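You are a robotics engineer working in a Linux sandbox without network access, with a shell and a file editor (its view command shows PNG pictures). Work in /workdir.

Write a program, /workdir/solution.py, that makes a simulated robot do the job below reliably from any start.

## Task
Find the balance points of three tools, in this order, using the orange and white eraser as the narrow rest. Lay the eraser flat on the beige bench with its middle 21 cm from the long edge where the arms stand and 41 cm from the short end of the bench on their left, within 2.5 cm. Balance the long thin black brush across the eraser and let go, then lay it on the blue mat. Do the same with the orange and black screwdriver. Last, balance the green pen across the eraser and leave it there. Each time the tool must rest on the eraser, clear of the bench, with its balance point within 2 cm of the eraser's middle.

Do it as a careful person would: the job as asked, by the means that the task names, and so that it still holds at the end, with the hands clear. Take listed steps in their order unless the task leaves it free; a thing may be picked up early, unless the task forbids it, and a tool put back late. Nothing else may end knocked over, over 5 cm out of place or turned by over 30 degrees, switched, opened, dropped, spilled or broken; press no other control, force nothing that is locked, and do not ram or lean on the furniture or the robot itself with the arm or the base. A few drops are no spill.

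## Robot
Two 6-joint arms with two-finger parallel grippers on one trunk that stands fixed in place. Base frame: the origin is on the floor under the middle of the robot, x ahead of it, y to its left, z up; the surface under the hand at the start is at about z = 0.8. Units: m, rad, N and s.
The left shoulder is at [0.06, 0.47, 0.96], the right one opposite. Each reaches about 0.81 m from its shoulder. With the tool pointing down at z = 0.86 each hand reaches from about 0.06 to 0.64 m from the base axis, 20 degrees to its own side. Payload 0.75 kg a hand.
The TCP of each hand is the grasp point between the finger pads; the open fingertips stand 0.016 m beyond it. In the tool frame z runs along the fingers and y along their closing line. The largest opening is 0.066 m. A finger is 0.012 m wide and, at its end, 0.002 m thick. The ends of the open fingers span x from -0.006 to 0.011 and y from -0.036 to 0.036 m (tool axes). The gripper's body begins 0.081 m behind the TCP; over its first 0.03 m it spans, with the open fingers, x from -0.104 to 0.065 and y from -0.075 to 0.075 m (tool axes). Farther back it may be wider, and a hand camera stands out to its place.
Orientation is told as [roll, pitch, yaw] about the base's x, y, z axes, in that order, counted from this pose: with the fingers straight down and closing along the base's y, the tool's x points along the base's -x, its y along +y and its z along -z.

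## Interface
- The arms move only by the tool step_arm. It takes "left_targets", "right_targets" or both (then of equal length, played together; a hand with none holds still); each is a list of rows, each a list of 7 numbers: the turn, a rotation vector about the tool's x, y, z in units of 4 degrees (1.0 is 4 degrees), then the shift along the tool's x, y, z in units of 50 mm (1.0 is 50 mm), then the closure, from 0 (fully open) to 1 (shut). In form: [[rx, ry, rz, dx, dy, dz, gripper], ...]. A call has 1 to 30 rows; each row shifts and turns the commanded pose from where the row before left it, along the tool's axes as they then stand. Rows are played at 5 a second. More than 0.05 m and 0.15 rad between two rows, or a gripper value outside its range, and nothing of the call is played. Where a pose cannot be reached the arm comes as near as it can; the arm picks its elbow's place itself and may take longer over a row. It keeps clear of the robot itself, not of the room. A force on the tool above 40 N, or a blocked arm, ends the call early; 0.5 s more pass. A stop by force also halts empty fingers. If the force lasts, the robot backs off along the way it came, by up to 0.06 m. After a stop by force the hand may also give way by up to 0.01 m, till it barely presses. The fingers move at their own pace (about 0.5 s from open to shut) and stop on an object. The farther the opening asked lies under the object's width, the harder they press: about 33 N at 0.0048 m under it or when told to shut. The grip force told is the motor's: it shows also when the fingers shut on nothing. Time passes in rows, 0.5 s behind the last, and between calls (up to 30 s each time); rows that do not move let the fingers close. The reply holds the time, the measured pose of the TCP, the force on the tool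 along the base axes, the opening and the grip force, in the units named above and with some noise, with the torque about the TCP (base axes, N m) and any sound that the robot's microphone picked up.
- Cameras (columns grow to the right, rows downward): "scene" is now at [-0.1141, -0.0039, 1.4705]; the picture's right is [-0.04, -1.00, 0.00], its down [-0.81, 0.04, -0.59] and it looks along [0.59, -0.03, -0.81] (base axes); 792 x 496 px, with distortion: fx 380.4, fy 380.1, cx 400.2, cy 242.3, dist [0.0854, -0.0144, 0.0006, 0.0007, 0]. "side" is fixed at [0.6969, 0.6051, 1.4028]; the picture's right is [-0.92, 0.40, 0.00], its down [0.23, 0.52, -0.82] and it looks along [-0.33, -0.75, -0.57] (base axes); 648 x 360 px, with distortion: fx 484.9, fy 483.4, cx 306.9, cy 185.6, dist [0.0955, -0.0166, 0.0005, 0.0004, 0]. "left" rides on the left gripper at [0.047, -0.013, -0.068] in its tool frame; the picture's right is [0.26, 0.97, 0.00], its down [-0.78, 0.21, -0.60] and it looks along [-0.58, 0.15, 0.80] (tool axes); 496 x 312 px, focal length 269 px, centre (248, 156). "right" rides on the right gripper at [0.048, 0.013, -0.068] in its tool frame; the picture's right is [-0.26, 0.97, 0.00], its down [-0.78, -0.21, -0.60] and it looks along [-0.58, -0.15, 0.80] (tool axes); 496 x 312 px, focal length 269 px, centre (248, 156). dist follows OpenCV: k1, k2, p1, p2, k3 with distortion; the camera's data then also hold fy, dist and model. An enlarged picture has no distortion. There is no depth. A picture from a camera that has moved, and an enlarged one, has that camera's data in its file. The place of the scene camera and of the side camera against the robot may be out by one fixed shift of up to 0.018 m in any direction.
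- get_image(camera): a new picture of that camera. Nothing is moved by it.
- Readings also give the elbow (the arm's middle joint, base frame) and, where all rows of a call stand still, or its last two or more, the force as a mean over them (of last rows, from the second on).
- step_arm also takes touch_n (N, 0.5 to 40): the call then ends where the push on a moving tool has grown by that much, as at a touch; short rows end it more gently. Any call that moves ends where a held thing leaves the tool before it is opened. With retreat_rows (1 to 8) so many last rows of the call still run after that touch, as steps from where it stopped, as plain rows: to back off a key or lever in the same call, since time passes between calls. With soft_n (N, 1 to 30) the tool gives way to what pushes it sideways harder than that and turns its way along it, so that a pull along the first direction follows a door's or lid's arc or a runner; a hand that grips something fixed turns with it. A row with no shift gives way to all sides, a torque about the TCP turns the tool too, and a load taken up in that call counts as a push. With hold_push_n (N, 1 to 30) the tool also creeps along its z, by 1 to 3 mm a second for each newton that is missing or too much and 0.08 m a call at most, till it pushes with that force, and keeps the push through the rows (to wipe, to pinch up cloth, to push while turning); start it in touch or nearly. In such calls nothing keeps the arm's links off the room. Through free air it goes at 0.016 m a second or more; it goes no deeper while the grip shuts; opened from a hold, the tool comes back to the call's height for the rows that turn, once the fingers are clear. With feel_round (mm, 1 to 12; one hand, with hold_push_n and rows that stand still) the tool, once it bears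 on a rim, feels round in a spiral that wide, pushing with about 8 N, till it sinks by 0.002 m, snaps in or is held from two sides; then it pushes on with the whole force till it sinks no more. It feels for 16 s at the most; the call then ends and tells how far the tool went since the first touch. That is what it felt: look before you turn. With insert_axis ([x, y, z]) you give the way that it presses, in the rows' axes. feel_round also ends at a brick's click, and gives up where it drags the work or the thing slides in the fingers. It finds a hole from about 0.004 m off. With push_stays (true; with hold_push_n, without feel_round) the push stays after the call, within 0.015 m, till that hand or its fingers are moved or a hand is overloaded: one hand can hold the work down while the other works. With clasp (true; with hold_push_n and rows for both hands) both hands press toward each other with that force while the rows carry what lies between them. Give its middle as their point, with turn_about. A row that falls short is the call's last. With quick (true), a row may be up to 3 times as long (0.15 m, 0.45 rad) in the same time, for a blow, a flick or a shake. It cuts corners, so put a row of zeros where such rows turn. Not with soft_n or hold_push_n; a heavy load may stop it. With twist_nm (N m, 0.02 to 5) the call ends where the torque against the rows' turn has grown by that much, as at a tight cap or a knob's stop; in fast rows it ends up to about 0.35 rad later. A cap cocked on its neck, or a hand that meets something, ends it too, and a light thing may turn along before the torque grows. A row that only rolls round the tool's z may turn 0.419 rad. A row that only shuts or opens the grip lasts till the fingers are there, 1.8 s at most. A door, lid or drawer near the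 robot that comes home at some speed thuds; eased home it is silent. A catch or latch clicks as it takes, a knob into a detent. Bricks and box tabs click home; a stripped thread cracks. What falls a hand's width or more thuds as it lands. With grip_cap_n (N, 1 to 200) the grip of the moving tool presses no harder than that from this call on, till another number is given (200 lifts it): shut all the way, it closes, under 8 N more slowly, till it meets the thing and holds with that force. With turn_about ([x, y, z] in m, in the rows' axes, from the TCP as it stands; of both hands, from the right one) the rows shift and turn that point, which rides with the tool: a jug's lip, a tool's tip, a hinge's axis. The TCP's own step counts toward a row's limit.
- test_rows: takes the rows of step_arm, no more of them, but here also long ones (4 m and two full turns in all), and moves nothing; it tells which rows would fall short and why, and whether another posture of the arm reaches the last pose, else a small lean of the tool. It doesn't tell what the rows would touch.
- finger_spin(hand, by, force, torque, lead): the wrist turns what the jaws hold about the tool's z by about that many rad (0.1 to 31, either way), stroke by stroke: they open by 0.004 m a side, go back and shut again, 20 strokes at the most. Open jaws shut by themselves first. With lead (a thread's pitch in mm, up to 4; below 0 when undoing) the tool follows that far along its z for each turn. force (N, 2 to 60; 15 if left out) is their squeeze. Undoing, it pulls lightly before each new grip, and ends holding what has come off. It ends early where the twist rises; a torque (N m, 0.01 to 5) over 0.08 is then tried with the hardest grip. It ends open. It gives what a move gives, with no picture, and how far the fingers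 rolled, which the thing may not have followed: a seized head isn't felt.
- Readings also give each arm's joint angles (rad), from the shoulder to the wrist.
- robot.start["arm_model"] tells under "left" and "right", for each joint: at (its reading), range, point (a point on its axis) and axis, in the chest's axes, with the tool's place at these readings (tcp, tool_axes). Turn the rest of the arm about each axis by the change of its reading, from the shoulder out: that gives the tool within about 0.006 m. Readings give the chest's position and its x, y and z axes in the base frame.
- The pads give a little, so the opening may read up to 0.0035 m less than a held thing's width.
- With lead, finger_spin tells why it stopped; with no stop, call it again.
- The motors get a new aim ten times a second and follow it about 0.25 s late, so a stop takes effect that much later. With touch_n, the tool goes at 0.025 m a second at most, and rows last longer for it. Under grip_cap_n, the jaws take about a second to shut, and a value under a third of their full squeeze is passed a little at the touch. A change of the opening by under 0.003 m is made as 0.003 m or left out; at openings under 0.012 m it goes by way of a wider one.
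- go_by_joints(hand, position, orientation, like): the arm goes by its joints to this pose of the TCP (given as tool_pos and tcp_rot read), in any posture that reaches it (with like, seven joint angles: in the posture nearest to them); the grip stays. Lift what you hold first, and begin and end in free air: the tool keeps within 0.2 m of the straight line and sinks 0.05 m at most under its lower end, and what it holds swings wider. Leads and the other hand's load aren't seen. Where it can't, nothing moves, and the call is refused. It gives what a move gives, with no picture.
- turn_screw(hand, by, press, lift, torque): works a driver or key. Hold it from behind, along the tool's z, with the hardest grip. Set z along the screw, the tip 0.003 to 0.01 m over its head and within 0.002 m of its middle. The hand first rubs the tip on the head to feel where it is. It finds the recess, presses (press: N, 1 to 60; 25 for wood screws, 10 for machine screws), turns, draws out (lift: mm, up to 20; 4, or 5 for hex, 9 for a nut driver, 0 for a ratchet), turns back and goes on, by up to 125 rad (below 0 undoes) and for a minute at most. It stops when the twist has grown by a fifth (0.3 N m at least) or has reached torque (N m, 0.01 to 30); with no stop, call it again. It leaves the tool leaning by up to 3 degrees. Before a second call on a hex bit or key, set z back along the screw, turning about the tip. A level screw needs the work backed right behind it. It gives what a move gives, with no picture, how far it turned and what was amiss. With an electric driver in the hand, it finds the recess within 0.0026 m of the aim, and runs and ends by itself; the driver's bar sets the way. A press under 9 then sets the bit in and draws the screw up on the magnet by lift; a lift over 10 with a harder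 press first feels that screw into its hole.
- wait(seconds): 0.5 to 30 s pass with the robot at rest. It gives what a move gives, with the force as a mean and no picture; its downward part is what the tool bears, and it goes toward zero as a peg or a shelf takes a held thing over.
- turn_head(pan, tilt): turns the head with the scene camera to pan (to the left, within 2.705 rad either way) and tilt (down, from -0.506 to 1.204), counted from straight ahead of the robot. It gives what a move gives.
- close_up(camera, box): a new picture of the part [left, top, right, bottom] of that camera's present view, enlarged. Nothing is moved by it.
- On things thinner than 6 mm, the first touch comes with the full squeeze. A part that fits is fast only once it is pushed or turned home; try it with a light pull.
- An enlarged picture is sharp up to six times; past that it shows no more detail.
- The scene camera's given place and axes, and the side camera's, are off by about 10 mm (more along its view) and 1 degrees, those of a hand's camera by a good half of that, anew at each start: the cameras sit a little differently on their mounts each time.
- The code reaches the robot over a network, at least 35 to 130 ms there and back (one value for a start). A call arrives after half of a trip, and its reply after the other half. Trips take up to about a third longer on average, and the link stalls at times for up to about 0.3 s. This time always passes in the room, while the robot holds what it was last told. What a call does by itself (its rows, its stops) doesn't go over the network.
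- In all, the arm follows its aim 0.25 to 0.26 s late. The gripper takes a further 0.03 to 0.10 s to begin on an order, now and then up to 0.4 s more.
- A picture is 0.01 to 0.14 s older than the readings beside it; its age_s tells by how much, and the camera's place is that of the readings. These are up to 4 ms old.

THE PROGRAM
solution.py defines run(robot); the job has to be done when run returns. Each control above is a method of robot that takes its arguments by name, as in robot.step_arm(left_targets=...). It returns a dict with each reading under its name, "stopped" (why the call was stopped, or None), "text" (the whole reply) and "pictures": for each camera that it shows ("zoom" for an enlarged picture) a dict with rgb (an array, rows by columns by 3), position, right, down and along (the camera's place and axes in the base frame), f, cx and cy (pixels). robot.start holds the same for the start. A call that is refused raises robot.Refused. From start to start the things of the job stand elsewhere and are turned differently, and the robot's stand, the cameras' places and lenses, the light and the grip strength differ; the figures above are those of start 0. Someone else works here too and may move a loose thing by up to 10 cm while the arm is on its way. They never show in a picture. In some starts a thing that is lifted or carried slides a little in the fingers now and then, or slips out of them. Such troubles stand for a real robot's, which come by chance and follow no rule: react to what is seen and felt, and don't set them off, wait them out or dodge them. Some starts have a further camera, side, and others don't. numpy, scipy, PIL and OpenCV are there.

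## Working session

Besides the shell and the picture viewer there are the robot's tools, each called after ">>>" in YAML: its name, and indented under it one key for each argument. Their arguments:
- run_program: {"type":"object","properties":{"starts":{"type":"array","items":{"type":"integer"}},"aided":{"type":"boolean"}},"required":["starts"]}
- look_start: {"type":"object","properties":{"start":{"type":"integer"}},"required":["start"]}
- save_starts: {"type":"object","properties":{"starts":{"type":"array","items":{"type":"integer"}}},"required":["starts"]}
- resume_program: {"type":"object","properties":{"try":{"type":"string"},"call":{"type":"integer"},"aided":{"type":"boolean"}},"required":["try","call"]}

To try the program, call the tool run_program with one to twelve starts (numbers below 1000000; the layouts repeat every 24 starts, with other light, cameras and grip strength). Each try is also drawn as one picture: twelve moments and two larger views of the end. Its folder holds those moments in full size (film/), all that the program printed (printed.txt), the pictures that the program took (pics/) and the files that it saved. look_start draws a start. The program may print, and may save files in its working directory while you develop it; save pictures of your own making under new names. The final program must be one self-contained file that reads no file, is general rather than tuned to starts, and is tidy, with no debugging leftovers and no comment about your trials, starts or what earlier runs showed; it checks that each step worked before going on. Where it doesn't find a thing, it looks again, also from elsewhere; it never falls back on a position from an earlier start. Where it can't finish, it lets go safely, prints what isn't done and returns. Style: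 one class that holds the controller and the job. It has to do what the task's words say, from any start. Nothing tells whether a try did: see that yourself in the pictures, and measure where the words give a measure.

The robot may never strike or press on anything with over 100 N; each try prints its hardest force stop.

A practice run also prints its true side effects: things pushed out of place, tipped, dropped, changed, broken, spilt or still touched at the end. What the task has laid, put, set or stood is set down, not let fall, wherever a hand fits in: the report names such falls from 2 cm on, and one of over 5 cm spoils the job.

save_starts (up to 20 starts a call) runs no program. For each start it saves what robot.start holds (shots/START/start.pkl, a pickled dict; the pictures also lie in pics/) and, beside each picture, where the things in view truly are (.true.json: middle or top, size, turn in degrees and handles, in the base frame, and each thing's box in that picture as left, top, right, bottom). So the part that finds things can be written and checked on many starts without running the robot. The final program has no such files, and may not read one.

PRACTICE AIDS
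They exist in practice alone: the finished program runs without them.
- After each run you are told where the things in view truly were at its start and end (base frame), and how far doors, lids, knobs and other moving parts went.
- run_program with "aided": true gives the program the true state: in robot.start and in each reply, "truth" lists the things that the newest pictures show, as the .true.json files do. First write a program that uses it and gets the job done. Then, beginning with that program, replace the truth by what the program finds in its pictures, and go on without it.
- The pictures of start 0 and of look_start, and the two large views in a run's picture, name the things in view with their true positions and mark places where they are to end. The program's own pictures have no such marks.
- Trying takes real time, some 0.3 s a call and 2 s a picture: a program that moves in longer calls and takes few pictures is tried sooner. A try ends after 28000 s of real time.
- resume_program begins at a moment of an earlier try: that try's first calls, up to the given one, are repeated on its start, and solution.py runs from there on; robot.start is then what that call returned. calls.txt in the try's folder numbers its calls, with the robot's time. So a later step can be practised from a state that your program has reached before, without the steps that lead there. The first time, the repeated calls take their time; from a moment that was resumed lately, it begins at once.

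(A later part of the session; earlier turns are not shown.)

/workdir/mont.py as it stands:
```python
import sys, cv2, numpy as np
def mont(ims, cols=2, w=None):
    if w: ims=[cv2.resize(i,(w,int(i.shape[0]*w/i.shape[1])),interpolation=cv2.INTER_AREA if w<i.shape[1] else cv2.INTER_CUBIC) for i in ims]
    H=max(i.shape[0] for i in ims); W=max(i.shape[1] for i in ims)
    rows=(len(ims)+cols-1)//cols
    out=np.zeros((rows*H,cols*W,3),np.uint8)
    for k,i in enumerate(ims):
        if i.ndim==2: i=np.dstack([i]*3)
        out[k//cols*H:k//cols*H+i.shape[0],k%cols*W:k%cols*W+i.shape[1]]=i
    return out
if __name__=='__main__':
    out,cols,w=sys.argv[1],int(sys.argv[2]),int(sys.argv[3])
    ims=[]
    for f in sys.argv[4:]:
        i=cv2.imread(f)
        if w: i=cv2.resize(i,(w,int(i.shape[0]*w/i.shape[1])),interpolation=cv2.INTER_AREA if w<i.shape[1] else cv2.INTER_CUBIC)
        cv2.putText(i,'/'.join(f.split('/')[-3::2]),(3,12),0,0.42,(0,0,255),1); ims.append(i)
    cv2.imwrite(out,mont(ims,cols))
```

View /workdir/pics/a.png

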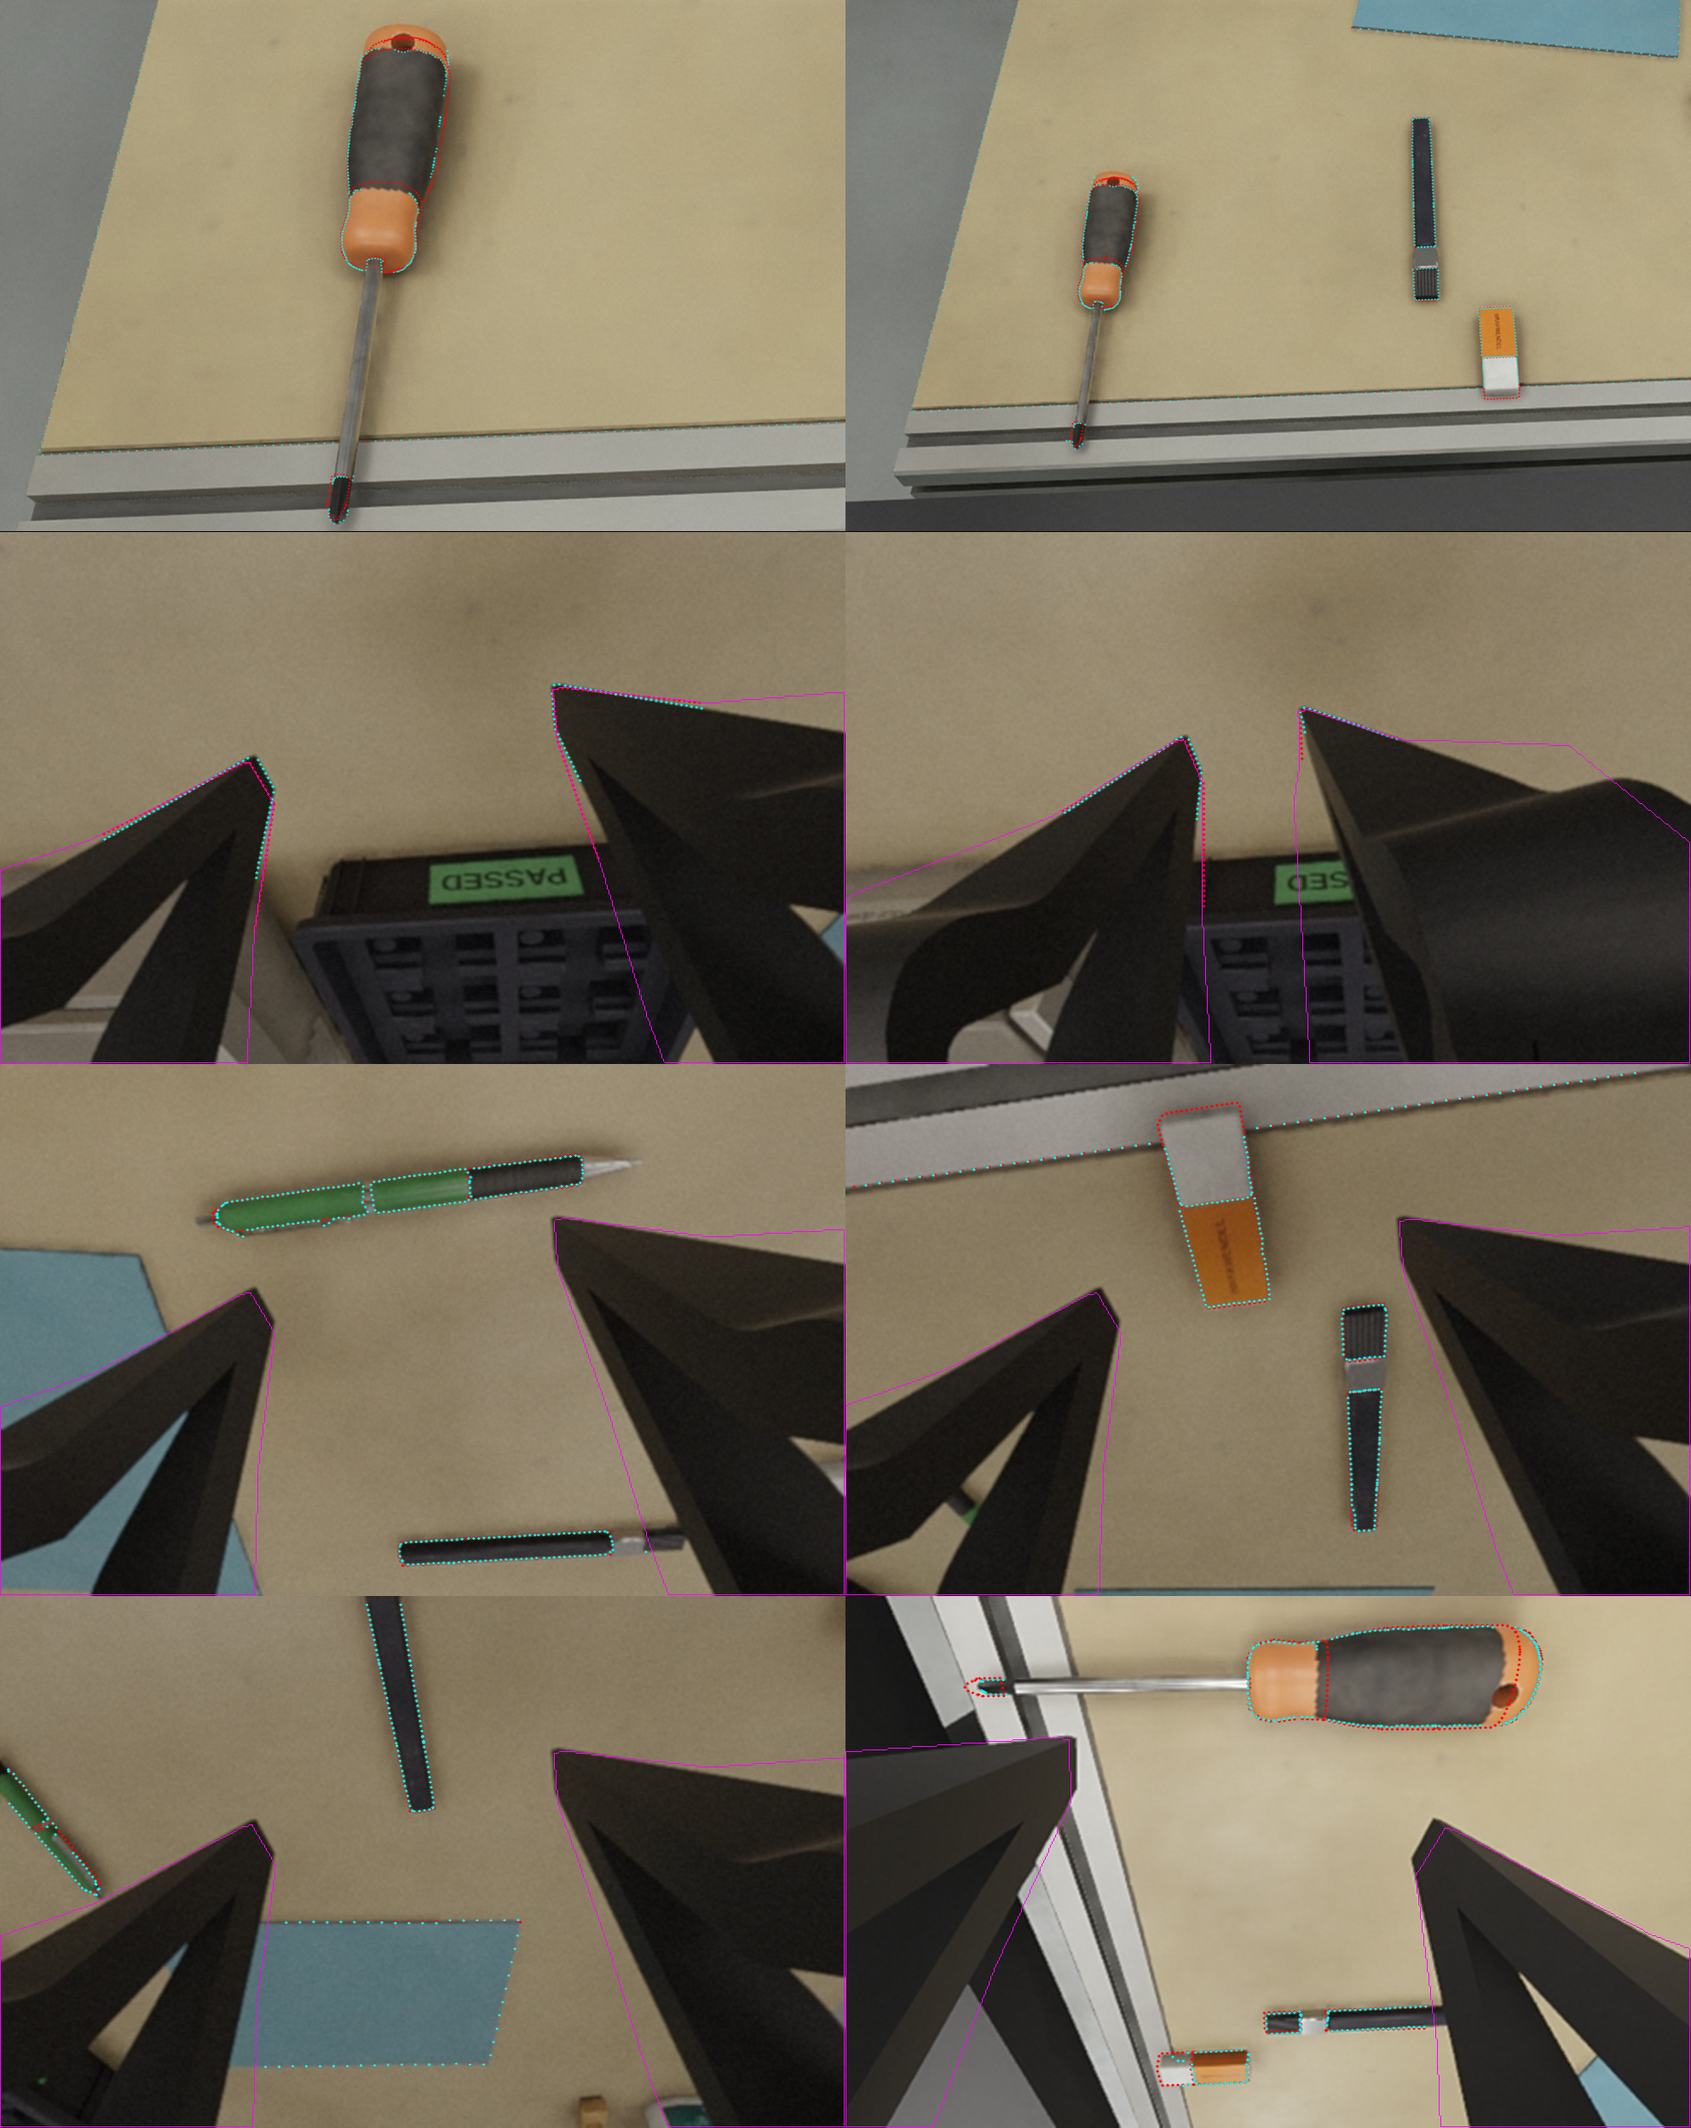

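```bash
cd /workdir && ls -la . src && cat src/a_head.py && cat src/b_geom.py
```

```text
.:
total 84
drwxr-xr-x  7 agent agent  4096 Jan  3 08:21 .
drwxr-xr-x 22 root  root   4096 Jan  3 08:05 ..
-rw-r--r--  1 agent agent  3134 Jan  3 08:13 base_dev.py
-rw-r--r--  1 agent agent  1366 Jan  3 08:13 dev.py
-rw-r--r--  1 agent agent   916 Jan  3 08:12 mont.py
drwxr-xr-x  2 agent agent  4096 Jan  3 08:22 pics
drwxr-xr-x 10 agent agent  4096 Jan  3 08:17 runs
drwxr-xr-x 14 agent agent  4096 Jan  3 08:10 shots
-rw-r--r--  1 agent agent   499 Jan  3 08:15 showlog.py
-rw-r--r--  1 agent agent  4618 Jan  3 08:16 solution.py
drwxr-xr-x  2 agent agent  4096 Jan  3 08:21 src
drwxr-xr-x  3 agent agent  4096 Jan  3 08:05 start0
-rw-r--r--  1 agent agent  1744 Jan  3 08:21 t1.py
-rw-r--r--  1 agent agent  3021 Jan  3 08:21 t2.py
-rw-r--r--  1 agent agent 22554 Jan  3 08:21 vis.py

src:
total 36
drwxr-xr-x 2 agent agent  4096 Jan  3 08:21 .
drwxr-xr-x 7 agent agent  4096 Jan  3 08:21 ..
-rw-r--r-- 1 agent agent  2920 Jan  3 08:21 a_head.py
-rw-r--r-- 1 agent agent 11368 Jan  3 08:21 b_geom.py
-rw-r--r-- 1 agent agent  8266 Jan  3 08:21 c_est.py
"""Balance a brush, a screwdriver and a pen on an eraser.

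Every thing has a small solid model whose outline is fitted to the pictures. One
Kalman filter holds the things' poses together with the errors of the cameras and
the arms, so each look both finds the things and calibrates the robot.
"""
import itertools
from types import SimpleNamespace

import cv2
import numpy as np
from scipy.spatial.transform import Rotation

HANDS = ("left", "right")
TOOLS = ("brush", "screwdriver", "pen")
LOOSE = ("eraser",) + TOOLS
THINGS = ("bench", "mat") + LOOSE
BENCH_Z = 0.8
RAIL_WIDTH = 0.045                      # metal rail between the beige top and the long edge
SPOT_FROM_FRONT, SPOT_FROM_LEFT = 0.21, 0.41

DARK, ORANGE, GREEN, WHITE, BLUE, BEIGE, METAL, HIDDEN, EMPTY = range(9)

# A thing's x runs along it to its tip. Stations: x, half width, half height (mm) and the
# colour from there on. The first number tells how square the section is (2 is round).
SHAPES = {
    "eraser": (12, [(-31, 10.5, 5.5, METAL), (-30, 11.2, 6.2, ORANGE), (8, 11.2, 6.2, WHITE),
                    (31, 11, 6, None)]),
    "brush": (6, [(-80, 7, 4, DARK), (-40, 7, 4, DARK), (0, 7, 4, DARK), (40, 7, 4, METAL), (40.2, 8.3, 4.4, METAL),
                  (56.4, 8.3, 4.4, METAL), (56.6, 7.8, 2.7, DARK), (80, 7.8, 2.7, None)]),
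    "screwdriver": (2.3, [(-102, 6, 6, ORANGE), (-100, 11, 10, ORANGE), (-96, 15, 14, ORANGE), (-90, 16.5, 15, DARK),
                          (-70, 16.8, 15.4, DARK), (-50, 16.5, 15, DARK), (-40, 15.3, 14, DARK), (-29, 13, 12, ORANGE),
                          (-20, 12.5, 11.5, ORANGE), (-11, 13.5, 12.5, ORANGE), (-5, 12.3, 11.5, ORANGE), (-2, 9, 8, ORANGE),
                          (-1.9, 3, 3, METAL), (45, 3, 3, METAL), (87, 3, 3, DARK), (97, 3, 3, DARK), (102, 1, 1, None)]),
    "pen": (2, [(-71, 1.8, 1.8, METAL), (-63.7, 1.8, 1.8, GREEN), (-63.5, 2.6, 2.6, GREEN), (-59.5, 4.7, 4.7, GREEN), (-13.5, 4.8, 4.8, METAL),
                (-11, 4.8, 4.8, GREEN), (19, 4.8, 4.8, DARK), (53.5, 4.6, 4.6, METAL), (71, 0.6, 0.6, None)]),
}
MAT_SIZE = (0.26, 0.20, 0.003)
# A finger's stations in the tool frame: z, x from, x to, thickness (mm).
FINGER = [(16, -3.5, 8.5, 2), (-14, -12, 17, 14), (-35, -22, 27, 24), (-60, -25, 30, 24)]

DOWN = np.diag([-1.0, 1.0, -1.0])
JOINTS = (0, 1, 3, 4, 5, 6)             # the readings' third joint is a fixed one

# Standard errors: three of place (m) and three of turn (rad), or one for each joint (rad).
SCENE_ERROR = np.array([0.015, 0.015, 0.02, 0.02, 0.02, 0.02])
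MOUNT_ERROR = np.array([0.004, 0.004, 0.006, 0.01, 0.01, 0.01])
JOINT_ERROR = np.array([0.012, 0.012, 0.012, 0.04, 0.04, 0.08])
SLACK_ERROR = np.array([0.0015, 0.0015, 0.0015, 0.008, 0.008, 0.008])
FLAW_ERROR = np.array([0.0003, 0.0002, 0.0002, 0.002, 0.002, 0.002])
LYING_ERROR = np.array([0.02, 0.02, 0.0003, 0.02, 0.004, 0.15])
FLAT_ERROR = np.array([0.03, 0.03, 0.0003, 0.001, 0.001, 0.1])


def frame(rotation=None, position=(0, 0, 0)):
    pose = np.eye(4)
    if rotation is not None:
        pose[:3, :3] = rotation
    pose[:3, 3] = position
    return pose


def turn(vector):
    return cv2.Rodrigues(np.asarray(vector, float))[0]


def nudge(six):
    """The pose for a shift (first three) and a rotation vector (last three)."""
    return frame(turn(six[3:]), six[:3])


def difference(pose):
    return np.r_[pose[:3, 3], Rotation.from_matrix(pose[:3, :3]).as_rotvec()]


def camera_frame(picture):
    axes = np.array([picture["right"], picture["down"], picture["along"]]).T
    return frame(Rotation.from_matrix(axes).as_matrix(), picture["position"])


def inverse(pose):
    return frame(pose[:3, :3].T, -pose[:3, :3].T @ pose[:3, 3])


def apply(pose, points):
    return np.asarray(points, float) @ pose[:3, :3].T + pose[:3, 3]


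def lying(position, heading):
    return frame(turn([0, 0, heading]), position)


def heading_of(pose):
    return np.arctan2(pose[1, 0], pose[0, 0])


def wrap(angle):
    return (angle + np.pi) % (2 * np.pi) - np.pi


def ramp(value, zero, one):
    return np.clip((value - zero) / (one - zero), 0, 1)


def box(xs, ys, zs):
    return np.array(list(itertools.product(xs, ys, zs)), float)


def solid(name):
    """A thing as convex pieces (corners, colour) in its own frame."""
    if name == "bench":
        return [(box((0, 0.9), (0, -1.6), (0,)), BEIGE)]
    if name == "mat":
        return [(box((-0.5, 0.5), (-0.5, 0.5), (0.5,)) * MAT_SIZE, BLUE)]
    power, stations = SHAPES[name]
    angles = (np.arange(20) + 0.5) * np.pi / 10
    circle = np.c_[np.cos(angles), np.sin(angles)]
    section = np.sign(circle) * np.abs(circle) ** (2 / power)
    section /= section.max()
    rings = [np.c_[np.full(20, x), section * (w, h)] / 1000 for x, w, h, _ in stations]
    return [(np.vstack(rings[i:i + 2]), stations[i][3]) for i in range(len(rings) - 1)]


def fingers(opening, colour):
    """Both fingers as convex pieces in the tool frame; only their ends get the colour."""
    pieces = []
    for side in (-1, 1):
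        rings = [box((a, b), (0, side * t), (z,)) / 1000 + (0, side * opening / 2, 0)
                 for z, a, b, t in FINGER]
        pieces += [(np.vstack(rings[i:i + 2]), HIDDEN if i else colour) for i in range(len(rings) - 1)]
    return pieces


HAND_BODY = [(box((-0.025, 0.025), (-0.077, 0.077), (-0.12, -0.06)), HIDDEN),
             (box((0.0, 0.068), (-0.028, 0.028), (-0.11, -0.055)), HIDDEN),
             (box((-0.106, 0.0), (-0.03, 0.03), (-0.15, -0.081)), HIDDEN),
             (box((-0.04, 0.04), (-0.04, 0.04), (-0.24, -0.11)), HIDDEN)]


def project(lens, points):
    return lens.centre + lens.f * points[..., :2] / points[..., 2:]


def silhouette(lens, corners, near=0.008):
    """The corners (camera frame) that make up a convex piece's outline, in order."""
    behind = corners[:, 2] < near
    if behind.all():
        return corners[:0]
    if behind.any():
        a, b = corners[~behind][:, None], corners[behind][None]
        cuts = a + (b - a) * (near - a[..., 2:]) / (b[..., 2:] - a[..., 2:])
        corners = np.vstack([corners[~behind], cuts.reshape(-1, 3)])
    return corners[cv2.convexHull(project(lens, corners).astype(np.float32), returnPoints=False)[:, 0]]


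def paint(canvas, lens, pose, pieces, margin=0):
    """Paint the pieces' colours, far ones first; return their outlines."""
    eye = inverse(pose)[0, 3]

    def order(piece):
        along = piece[0][:, 0]
        return piece[1] == HIDDEN, -max(along.min() - eye, eye - along.max())

    outlines = []
    for corners, colour in sorted(pieces, key=order):
        outline = silhouette(lens, apply(pose, corners))
        if len(outline) > 2:
            polygon = np.round(project(lens, outline) * 16).astype(np.int32)
            cv2.fillConvexPoly(canvas, polygon, colour, shift=4)
            if margin:
                cv2.polylines(canvas, [polygon], True, colour, 2 * margin, shift=4)
            outlines.append((outline, colour))
    return outlines


def sample(image, pixels):
    pixels = pixels.astype(np.float32)
    return cv2.remap(image, pixels[..., 0], pixels[..., 1], cv2.INTER_LINEAR, borderMode=cv2.BORDER_REPLICATE)


def colour_shares(rgb, on_bench):
    """How far each pixel has each colour, judged against the bench's beige."""
    soft = cv2.GaussianBlur(rgb, (0, 0), 0.8) + 6
    red, green, blue = cv2.split(soft)
    beige = (green > 1.04 * blue) & (red > blue) & (green > 0.55 * np.percentile(green, 90))
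    if (beige & on_bench).sum() > 2000:
        beige &= on_bench
    reference = np.median(soft[beige], axis=0) if beige.sum() > 200 else np.float32([190, 178, 146])
    red, green, blue = cv2.split(np.log(soft / reference))
    warm, cold, light = red - green, blue - green, (red + green + blue) / 3
    shares = {ORANGE: ramp(warm, 0.10, 0.18) * ramp(cold, -0.03, -0.10) * ramp(light, -1.6, -1.2),
              GREEN: ramp(warm, -0.12, -0.24) * ramp(cold, 0.10, 0.02) * ramp(light, -1.6, -1.2),
              BLUE: ramp(warm, -0.11, -0.19) * ramp(cold, 0.08, 0.16) * ramp(light, -0.9, -0.65)}
    plain = np.clip(1 - sum(shares.values()), 0, 1)
    grey = ramp(cold, 0.03, 0.10)
    shares[DARK] = plain * ramp(light - 0.25 * grey, -0.7, -0.9)
    shares[WHITE] = (plain - shares[DARK]) * grey
    shares[BEIGE] = (plain - shares[DARK]) * (1 - grey)
    return shares


def edge_points(lens, pose, pieces, hidden):
    """Points on a model's visible edges: place (own frame), pixel, normal, colours inside and out."""
    canvas = np.full(hidden.shape, EMPTY, np.uint8)
    outlines = paint(canvas, lens, pose, pieces)
    canvas[hidden] = HIDDEN
    points, normals, colours = [np.zeros((0, 3))], [np.zeros((0, 2))], []
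    for outline, colour in outlines:
        if colour == HIDDEN:
            continue
        ring = np.vstack([outline, outline[:1]])
        sides = np.diff(project(lens, ring), axis=0)
        lengths = np.hypot(*sides.T) + 1e-9
        ends = np.cumsum(lengths)
        marks = np.arange(0.5, ends[-1], 8 if colour in (BEIGE, BLUE) else 3)
        side = np.searchsorted(ends, marks)
        rest = ((ends[side] - marks) / lengths[side])[:, None]
        a, b = rest / ring[side, 2:], (1 - rest) / ring[side + 1, 2:]
        points.append((a * ring[side] + b * ring[side + 1]) / (a + b))
        normals.append(sides[side][:, ::-1] * (1, -1) / lengths[side, None])
        colours += [colour] * len(marks)
    points, normals, colours = np.vstack(points), np.vstack(normals), np.array(colours, int)
    pixels = project(lens, points)
    keep = np.flatnonzero(((pixels > 4) & (pixels < np.array(hidden.shape[::-1]) - 5)).all(axis=1))
    inner, outer = (canvas[tuple(np.round(pixels[keep] + step * normals[keep]).astype(int).T[::-1])]
                    for step in (-1.2, 2))
    edge = (inner == colours[keep]) & (outer != inner) & (outer != HIDDEN) & (np.minimum(inner, outer) < METAL)
    keep = keep[edge]
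    return apply(inverse(pose), points[keep]), pixels[keep], normals[keep], inner[edge], outer[edge]


def match_edges(view, pose, pieces, hidden, reach):
    """Seek each model edge in the picture, up to `reach` pixels along its normal."""
    points, pixels, normals, inner, outer = edge_points(view.lens, pose, pieces, hidden)
    if len(points) == 0:
        return SimpleNamespace(points=points, pixels=pixels, normals=normals, sought=0)
    steps = np.arange(-reach - 3, reach + 4)
    lines = pixels[:, None] + steps[:, None] * normals[:, None]
    shares = np.zeros((EMPTY + 1,) + lines.shape[:2])
    for colour, share in view.shares.items():
        shares[colour] = sample(share, lines)
    rows = np.arange(len(points))
    inside, outside = shares[inner, rows], shares[outer, rows]
    inside = np.where(inner[:, None] == METAL, 1 - outside, inside)
    outside = np.where(outer[:, None] >= METAL, 1 - inside, outside)
    outside *= np.where(outer[:, None] == EMPTY, 1 - shares[DARK], 1)

    def around(values, offsets):
        return np.mean([values[:, 3 + k:len(steps) - 3 + k] for k in offsets], axis=0)

    strength = around(inside, (-3, -2, -1)) + around(outside, (1, 2, 3)) - 1
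    best = np.argmax(strength - 0.2 * np.abs(steps[3:-3]) / reach, axis=1)
    found = strength[rows, best] > 0.5
    pixels = lines[rows, best + 3]
    fine = np.arange(-3, 3.1, 0.5)
    for _ in range(2):
        profile = sample(view.rgb, pixels[:, None] + fine[:, None] * normals[:, None])
        profile -= profile[:, -2:].mean(axis=1, keepdims=True)
        contrast = profile[:, :2].mean(axis=1, keepdims=True)
        within = (profile * contrast).sum(axis=2) / ((contrast ** 2).sum(axis=2) + 1)
        pixels = pixels + normals * (0.5 * ramp(within, 0.2, 0.8).sum(axis=1, keepdims=True) - 3.25)
    return SimpleNamespace(points=points[found], pixels=pixels[found], normals=normals[found], sought=len(points))


def edge_errors(lens, pose, edges):
    """How far each matched edge is missed, how that changes with the pose, and its noise (pixels)."""
    seen = apply(pose, edges.points)
    misses = ((edges.pixels - project(lens, seen)) * edges.normals).sum(axis=1)
    scale = lens.f / np.maximum(seen[:, 2], 0.005)
    depthwise = -(edges.normals * seen[:, :2]).sum(axis=1) * scale / lens.f
    slope = (np.c_[edges.normals, depthwise] * scale[:, None]) @ pose[:3, :3]
    return misses, np.c_[slope, np.cross(edges.points, slope)], np.hypot(0.5, 0.0003 * scale)


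def search(view, camera, pieces, hidden, guess, extent, headings):
    """Slide and turn a model over the picture, seen from above; return the best score and pose."""
    size = max(np.linalg.norm(corners, axis=1).max() for corners, _ in pieces) + 0.015
    cell, drop = 0.002, camera[2, 3] - guess[2, 3]
    above = frame(np.diag([1.0, -1.0, -1.0]), camera[:3, 3])
    middle = apply(inverse(above), guess[:3, 3])[:2] / cell
    half, slack = int(size / cell), (np.asarray(extent) / cell).astype(int)
    u, v = np.meshgrid(*(np.arange(-half - s, half + s + 1) * cell for s in slack))
    seen = apply(inverse(camera), guess[:3, 3] + np.dstack([u, -v, 0 * u]))
    seen[..., 2] = np.maximum(seen[..., 2], 1e-3)
    pixels = np.clip(project(view.lens, seen), -9, 9999)
    visible = sample(np.pad(np.float32(~hidden)[1:-1, 1:-1], 1), pixels)
    colours = {colour for _, colour in pieces if colour < METAL}
    maps = {colour: visible * (2 * sample(view.shares[colour], pixels) - 1) for colour in colours}
    lens = SimpleNamespace(f=drop / cell, centre=half - middle)
    best = (-1.0, guess)
    for heading in headings:
        pose = frame(turn([0, 0, heading]) @ guess[:3, :3], guess[:3, 3])
        canvas = np.full((2 * half + 1,) * 2, EMPTY, np.uint8)
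        paint(canvas, lens, inverse(above) @ pose, pieces)
        score, total = 0, 1e-6
        for colour in colours:
            part = np.float32(canvas == colour)
            rim = cv2.dilate(part, np.ones((7, 7), np.uint8)) - part
            kernel = (part - rim * part.sum() / max(rim.sum(), 1)) * (0.5 if colour == WHITE else 1)
            score = score + cv2.matchTemplate(maps[colour], np.float32(kernel), cv2.TM_CCORR)
            total += np.abs(kernel).sum()
        _, top, _, place = cv2.minMaxLoc(score / total)
        if top > best[0]:
            pose[:2, 3] += (place - slack) * (cell, -cell)
            best = (top, pose)
    return best
```

```bash
cd /workdir && cat src/c_est.py && cat t2.py && cat t1.py && cat base_dev.py
```

```text
class BalanceJob:
    """The controller and the job."""

    def __init__(self, robot):
        self.robot = robot
        self.reading = robot.start
        self.solids = {name: solid(name) for name in THINGS}
        self.mounts = {hand: inverse(self.read_pose(hand)) @ camera_frame(robot.start["pictures"][hand])
                       for hand in HANDS}
        keys = ["scene", "flaw", *THINGS, *itertools.product(HANDS, ("joints", "slack", "mount"))]
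        self.blocks = {key: slice(6 * i, 6 * i + 6) for i, key in enumerate(keys)}
        self.state = np.zeros(6 * len(keys))
        self.spread = np.zeros((len(self.state),) * 2)
        self.anchors = {}
        self.holder = {}
        self.forget("scene", SCENE_ERROR)
        for hand in HANDS:
            self.forget((hand, "joints"), JOINT_ERROR)
            self.forget((hand, "slack"), SLACK_ERROR)
            self.forget((hand, "mount"), MOUNT_ERROR)

    # ---------------------------------------------------------------- where things are

    def forget(self, key, errors):
        block = self.blocks[key]
        self.state[block] = 0
        self.spread[block, :] = self.spread[:, block] = 0
        self.spread[block, block] = np.diag(np.square(errors))

    def loosen(self, key, errors):
        block = self.blocks[key]
        self.spread[block, block] += np.diag(np.square(errors))

    def assume(self, name, pose, errors, hand=None):
        """Take a thing to be at this pose, lying free or riding in a hand."""
        self.holder[name] = hand
        self.anchors[name] = inverse(self.tool_pose(hand)) @ pose if hand else pose
        self.forget(name, errors)

    def take_reading(self, reply):
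        """Keep a reply's readings; an arm's slack changes the more, the farther it has moved."""
        for hand in HANDS:
            travel = np.abs(np.subtract(reply[hand + "_joint angles"], self.reading[hand + "_joint angles"]))
            kept = np.exp(-np.maximum(travel - 0.003, 0).sum() / 0.5)
            block = self.blocks[hand, "slack"]
            self.state[block] *= kept
            self.spread[block, :] *= kept
            self.spread[:, block] *= kept
            self.loosen((hand, "slack"), SLACK_ERROR * np.sqrt(1 - kept ** 2))
        self.reading = reply

    def opening(self, hand):
        return self.reading[hand + "_grip_width"]

    def read_pose(self, hand):
        rotation = Rotation.from_euler("xyz", self.reading[hand + "_tcp_rot"]).as_matrix()
        return frame(rotation @ DOWN, self.reading[hand + "_tool_pos"])

    def chain(self, hand, angles):
        model, pose = self.robot.start["arm_model"][hand], np.eye(4)
        for joint, angle in zip(JOINTS, angles):
            rotation = turn(np.multiply(model["axis"][joint], angle - model["at"][joint]))
            pose = pose @ frame(rotation, (np.eye(3) - rotation) @ model["point"][joint])
        return frame(None, self.robot.start["chest position"]) @ pose

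    def tool_pose(self, hand, state=None):
        """Where the tool truly is: the reading, corrected for the joints' offsets and slack."""
        state = self.state if state is None else state
        angles = np.take(self.reading[hand + "_joint angles"], JOINTS)
        pose = (self.chain(hand, angles + state[self.blocks[hand, "joints"]])
                @ inverse(self.chain(hand, angles)) @ self.read_pose(hand))
        slack = state[self.blocks[hand, "slack"]]
        return frame(turn(slack[3:]) @ pose[:3, :3], pose[:3, 3] + slack[:3])

    def pose(self, name, state=None):
        state = self.state if state is None else state
        if name in HANDS:
            return self.tool_pose(name, state)
        pose = self.anchors[name] @ nudge(state[self.blocks[name]])
        return self.tool_pose(self.holder[name], state) @ pose if self.holder[name] else pose

    def camera_pose(self, view, state=None):
        state = self.state if state is None else state
        if view.camera in HANDS:
            mount = self.mounts[view.camera] @ nudge(state[self.blocks[view.camera, "mount"]])
            return self.tool_pose(view.camera, state) @ mount
        return view.told @ nudge(state[self.blocks["scene"]])

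    def pieces(self, name):
        return fingers(self.opening(name), DARK) if name in HANDS else self.solids[name]

    def make_view(self, camera, picture):
        rgb = np.float32(picture["rgb"])
        lens = SimpleNamespace(f=picture["f"], centre=np.array([picture["cx"], picture["cy"]]) - 0.5)
        view = SimpleNamespace(camera=camera, rgb=rgb, lens=lens, told=camera_frame(picture))
        on_bench = np.zeros(rgb.shape[:2], np.uint8)
        bench = self.pose("bench") if "bench" in self.anchors else lying((0.3, 0.2, BENCH_Z), 0)
        paint(on_bench, lens, inverse(self.camera_pose(view)) @ bench, self.solids["bench"])
        view.shares = colour_shares(rgb, on_bench > 0)
        return view

    def cover(self, view, names, margin):
        """The pixels that these hands and things take up."""
        canvas = np.full(view.rgb.shape[:2], EMPTY, np.uint8)
        to_camera = inverse(self.camera_pose(view))
        for name in names:
            pieces = self.pieces(name) + (HAND_BODY if name in HANDS and name != view.camera else [])
            paint(canvas, view.lens, to_camera @ self.pose(name), pieces, margin)
        return canvas != EMPTY

    def hidden(self, view, name):
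        """The pixels where something else is in front of a thing."""
        if name in HANDS:
            return self.cover(view, [], 0)
        height = self.pose(name)[2, 3] if name in self.anchors else BENCH_Z
        higher = [other for other in LOOSE
                  if other != name and other in self.anchors and self.pose(other)[2, 3] > height]
        return self.cover(view, [*HANDS, *higher], 3)

    def fit(self, view, name, hidden, seed=None, reaches=(10, 6, 4, 3)):
        """Fit a model's edges to the picture by an iterated Kalman update, without keeping it."""
        self.forget("flaw", FLAW_ERROR)
        arms = {view.camera, name, self.holder.get(name)}
        active = np.r_[tuple(block for key, block in self.blocks.items()
                             if key in (view.camera, name, "flaw") or key[0] in arms)]

        def relative(state):
            flaw = nudge(state[self.blocks["flaw"]])
            return inverse(self.camera_pose(view, state)) @ self.pose(name, state) @ flaw

        state, unit = self.state, 1e-5 * np.eye(len(self.state))
        link = np.zeros((6, len(state)))
        pose = relative(state) if seed is None else inverse(self.camera_pose(view)) @ seed
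        for reach in reaches:
            edges = match_edges(view, pose, self.pieces(name), hidden, reach)
            if len(edges.points) < 12:
                return None
            misses, _, noise = edge_errors(view.lens, pose, edges)
            for _ in range(2):
                weights = min(1, 30 / len(misses)) / (noise ** 2 + (3 * misses / reach) ** 2)
                pose = relative(state)
                for i in active:
                    link[:, i] = difference(inverse(pose) @ relative(state + unit[i])) / 1e-5
                misses, slopes, _ = edge_errors(view.lens, pose, edges)
                weighted = slopes.T * weights - np.outer(slopes.T @ weights, weights) / (weights.sum() + 10)
                information = weighted @ slopes
                prior = link @ self.spread @ link.T
                gain = self.spread @ link.T @ np.linalg.inv(np.eye(6) + information @ prior)
                state = self.state + gain @ (weighted @ misses + information @ link @ (state - self.state))
                pose = relative(state)
                misses, _, noise = edge_errors(view.lens, pose, edges)
        change = link @ (state - self.state)
        spread = self.spread - gain @ information @ link @ self.spread
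        matched = int((np.abs(misses) < 2.5 * noise).sum())
        return SimpleNamespace(state=state, spread=(spread + spread.T) / 2, matched=matched,
                               share=matched / edges.sought, surprise=change @ np.linalg.solve(prior, change),
                               edges=edges, pose=pose, misses=misses)  #DEV

    def keep(self, fit):
        self.state, self.spread = fit.state, fit.spread

from vis import *
import vis
import pickle,time,sys
from mont import mont
from t1 import true_pose
np.set_printoptions(precision=1,suppress=True,linewidth=200)
U=np.r_[[1000]*3,[57.3]*3]
def draw(J,v,fits):
    im=cv2.resize(np.uint8(v.rgb[...,::-1]),None,fx=2,fy=2,interpolation=cv2.INTER_CUBIC)
    for n,f,hid in fits:
        _,px,_,_,_=edge_points(v.lens,f.pose,J.pieces(n),hid)
        for p in px: cv2.circle(im,tuple(np.int32((p*2+.5)*16)),16,(0,0,255),-1,cv2.LINE_AA,4)
        for p in f.edges.pixels: cv2.circle(im,tuple(np.int32((p*2+.5)*16)),16,(255,255,0),-1,cv2.LINE_AA,4)
    c,_=cv2.findContours(np.uint8(J.cover(v,HANDS,0)),cv2.RETR_LIST,cv2.CHAIN_APPROX_NONE)
    cv2.drawContours(im,[k*2 for k in c],-1,(255,0,255),1)
    return im
def go(st,verbose=True):
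    L=pickle.load(open(f'runs/004_start{st}/log.pkl','rb'))
    start=pickle.load(open(f'shots/{st}/start.pkl','rb'))
    J=BalanceJob(SimpleNamespace(start=start)); ims=[]; rec=[]; T0={}
    for e in L:
        if e['tag'] in('model','all'): continue
        J.take_reading(e['last']); v=J.make_view(e['cam'],e['pic']); fits=[]
        for n in THINGS:
            tp=true_pose(e['truth'],n)
            if n not in T0 or np.abs(T0[n]-tp).max()>0.003:
                J.assume(n,tp,[.0004,.0004,.0002,.02 if n in LOOSE else 0,.002 if n in LOOSE else 0,.005 if n=='mat' or n in T0 else .001]); T0[n]=tp
        names=list(THINGS)
        if e['tag'].startswith('finger'): names=[e['cam']]
        s=''
        for n in names[::-1]:
            hid=J.hidden(v,n); cam=J.camera_pose(v)
            k=len(edge_points(v.lens,inverse(cam)@J.pose(n),J.pieces(n),hid)[0])
            if k<40: continue
            c=[J.fit(v,n,hid,None,(40,20,10,5,3) if n in HANDS else (10,6,4,3))]
            if n in LOOSE:
                sc,seed=search(v,cam,J.pieces(n),hid,J.pose(n),(0.05,0.05),np.radians(np.arange(-12,13,3)))
                if sc>0.3: c.append(J.fit(v,n,hid,seed))
            c=[f for f in c if f]
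            if not c: s+=f' {n[:5]}: none/{k}'; continue
            f=max(c,key=lambda f:f.matched)
            ok=f.share>0.5 and f.matched>30 and f.surprise<50
            s+=f' {n[:5]}: {f.matched}/{f.edges.sought} m{f.surprise:.0f}'+('' if ok else ' REJ')
            fits.append((n,f,hid))
            if ok: J.keep(f); rec.append(dict(view=len(ims),name=n,edges=f.edges,pose=f.pose,lens=v.lens,cam=e['cam'],last=e['last'],told=v.told,true=None if n in HANDS else T0[n]))
        h=e['cam']
        if verbose: print(len(ims),e['tag'][:10],h,s, '' if h=='scene' else J.state[J.blocks[h,'slack']]*U)
        ims.append(draw(J,v,fits))
    print(st,'scene',J.state[J.blocks['scene']]*U)
    for h in HANDS: print(st,h,'joints',J.state[J.blocks[h,'joints']]*57.3,'mount',J.state[J.blocks[h,'mount']]*U)
    pickle.dump(rec,open(f'pics/rec{st}.pkl','wb'))
    return ims
if __name__=='__main__':
    t=time.time(); ims=go(int(sys.argv[1])); print(time.time()-t)
    cv2.imwrite('pics/a.png',mont([ims[int(i)] for i in sys.argv[2:]],2,992))
from vis import *
import pickle,time,sys
from mont import mont
np.set_printoptions(precision=4,suppress=True,linewidth=200)
def mkview(p):
    cam=frame(np.array([p['right'],p['down'],p['along']]).T,p['position']); u,_,v=np.linalg.svd(cam[:3,:3]); cam[:3,:3]=u@v
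    lens=SimpleNamespace(f=p['f'],centre=np.array([p['cx'],p['cy']])-0.5)
    rgb=np.float32(p['rgb']); c=np.zeros(rgb.shape[:2],np.uint8)
    paint(c,lens,inverse(cam),[(box((0.3,0.9),(-0.6,0.2),(0.8,)),1)])
    return SimpleNamespace(lens=lens,rgb=rgb,shares=colour_shares(rgb,c>0),camera=cam)
def true_pose(T,n):
    t=T[n]
    if n=='bench': return lying([0.255,t['top'][1]+0.86,0.8],0)
    z={'eraser':0.8061,'brush':0.8044,'screwdriver':0.8154,'pen':0.805,'mat':0.8013}[n]
    return lying([*t['centre'][:2],z],np.radians(t['yaw']))
PAL=np.float32([[0,0,0],[0,128,255],[0,200,0],[255,255,255],[255,128,0],[120,160,180]])
def classes(v): return np.uint8(sum(v.shares[k][...,None]*PAL[k] for k in range(6)).clip(0,255))
if __name__=='__main__':
    ims=[]
    for st in (0,1,2,3,8,10):
        L=pickle.load(open(f'runs/004_start{st}/log.pkl','rb'))
        V=[e for e in L if e['tag'].startswith('view')]
        for e in [[e for e in L if e['tag']=='corner'][0],V[2],V[6],V[-8]]:
            v=mkview(e['pic']); ims.append(classes(v))
        e=[e for e in L if e['tag']=='corner'][0]; v=mkview(e['pic'])
        for n in LOOSE:
            t=time.time(); tp=true_pose(e['truth'],n)
            sc,p=search(v,v.camera,solid(n),np.zeros(v.rgb.shape[:2],bool),lying([0.45,0,tp[2,3]],0),(0.3,0.45),np.radians(np.arange(0,360,4)))
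            print(st,n,round(sc,2),p[:2,3]-tp[:2,3],np.degrees(heading_of(p)),round(time.time()-t,2))
    cv2.imwrite('pics/a.png',mont(ims,4,400))
import numpy as np, pickle, time
from scipy.spatial.transform import Rotation as Rot
np.set_printoptions(precision=4,suppress=True,linewidth=160)
R0=np.diag([-1.,1.,-1.])
def ori(yaw,tilt=0.): return Rot.from_euler('xyz',[0,-tilt,yaw]).as_matrix()@R0
class Dev:
    def __init__(s,robot):
        s.r=robot; s.last=robot.start; s.grip={'left':0.,'right':0.}; s.truth={}; s.upd(robot.start); s.log=[]
        s.cams={}
        for c in ('scene','side'):
            try: s.cams[c]=s.upd(robot.get_image(camera=c))['pictures'][c]
            except Exception as e: print(e)
    def upd(s,r):
        if 'left_tool_pos' in r: s.last=r
        for t in r.get('truth',[]):
            if 'centre' in t: s.truth[t['name'].split()[-1]]=t
            elif t['name']=='test bench': s.truth['bench']=t
        return r
    def pos(s,h): return np.array(s.last[h+'_tool_pos'])
    def rot(s,h): return Rot.from_euler('xyz',s.last[h+'_tcp_rot']).as_matrix()@R0
    def show(s,h,tag='',obj=None):
        l=s.last; t=''
        for o in (obj or '').split():
            q=s.truth[o]; t+=f" {o}: {q['centre']} yaw {q.get('yaw')} tilt {q.get('tilt')} {q['foot_top_z']}"
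        print(f"{l['time']:6.1f} {tag:8s}",l[h+'_tool_pos'],l[h+'_tcp_rot'],'F',l[h+'_force'],'T',l[h+'_torque'],'w',l[h+'_grip_width'],l[h+'_grip_force'],l['stopped'] or '',t)
    def step(s,h,rows,**k):
        return s.upd(s.r.step_arm(**{h+'_targets':[[float(x) for x in r] for r in rows]},**k))
    def shift(s,h,d,step=0.02,**k):
        d=np.asarray(d,float); n=max(1,int(np.ceil(np.linalg.norm(d)/step)))
        return s.step(h,[[0,0,0,*(s.rot(h).T@d/n/0.05),s.grip[h]]]*n,**k)
    def move(s,h,p,R,step=0.03,fix=1):
        for i in range(1+fix):
            p0=s.pos(h); Ra=s.rot(h); rv=Rot.from_matrix(Ra.T@R).as_rotvec(); d=np.asarray(p)-p0
            n=max(1,int(np.ceil(max(np.linalg.norm(d)/step,np.linalg.norm(rv)/0.13))))
            rows=[]
            for k in range(n):
                Rk=Ra@Rot.from_rotvec(rv*k/n).as_matrix()
                rows.append([*(rv/n/np.radians(4)),*(Rk.T@d/n/0.05),s.grip[h]])
            rows.append([0]*6+[s.grip[h]])
            for k in range(0,len(rows),30): s.step(h,rows[k:k+30])
    def open(s,h,w,n=3,**k):
        s.grip[h]=float(np.clip(1-w/0.066,0,1)); return s.step(h,[[0]*6+[s.grip[h]]]*n,**k)
    def zoom(s,cam,X,half=0.11,tag=''):
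        if cam not in s.cams: return
        p=s.cams[cam]; d=np.asarray(X)-p['position']; z=d@p['along']; x=d@p['right']/z; y=d@p['down']/z
        r=x*x+y*y; g=1+p['dist'][0]*r+p['dist'][1]*r*r if 'dist' in p else 1
        u=p['cx']+p['f']*x*g; v=p['cy']+p['f']*y*g; w=p['f']*half/z
        q=s.upd(s.r.close_up(camera=cam,box=[int(u-w),int(v-w*.6),int(u+w),int(v+w*.6)]))['pictures']['zoom']
        s.note(tag,cam,q); return q
    def pic(s,cam,tag=''):
        q=s.upd(s.r.get_image(camera=cam))['pictures'][cam]; s.note(tag,cam,q); return q
    def note(s,tag,cam,q):
        s.log.append(dict(tag=tag,cam=cam,pic=q,truth=dict(s.truth),last={k:v for k,v in s.last.items() if k not in('pictures','truth','text')}))
    def save(s): pickle.dump(s.log,open('log.pkl','wb'))
```

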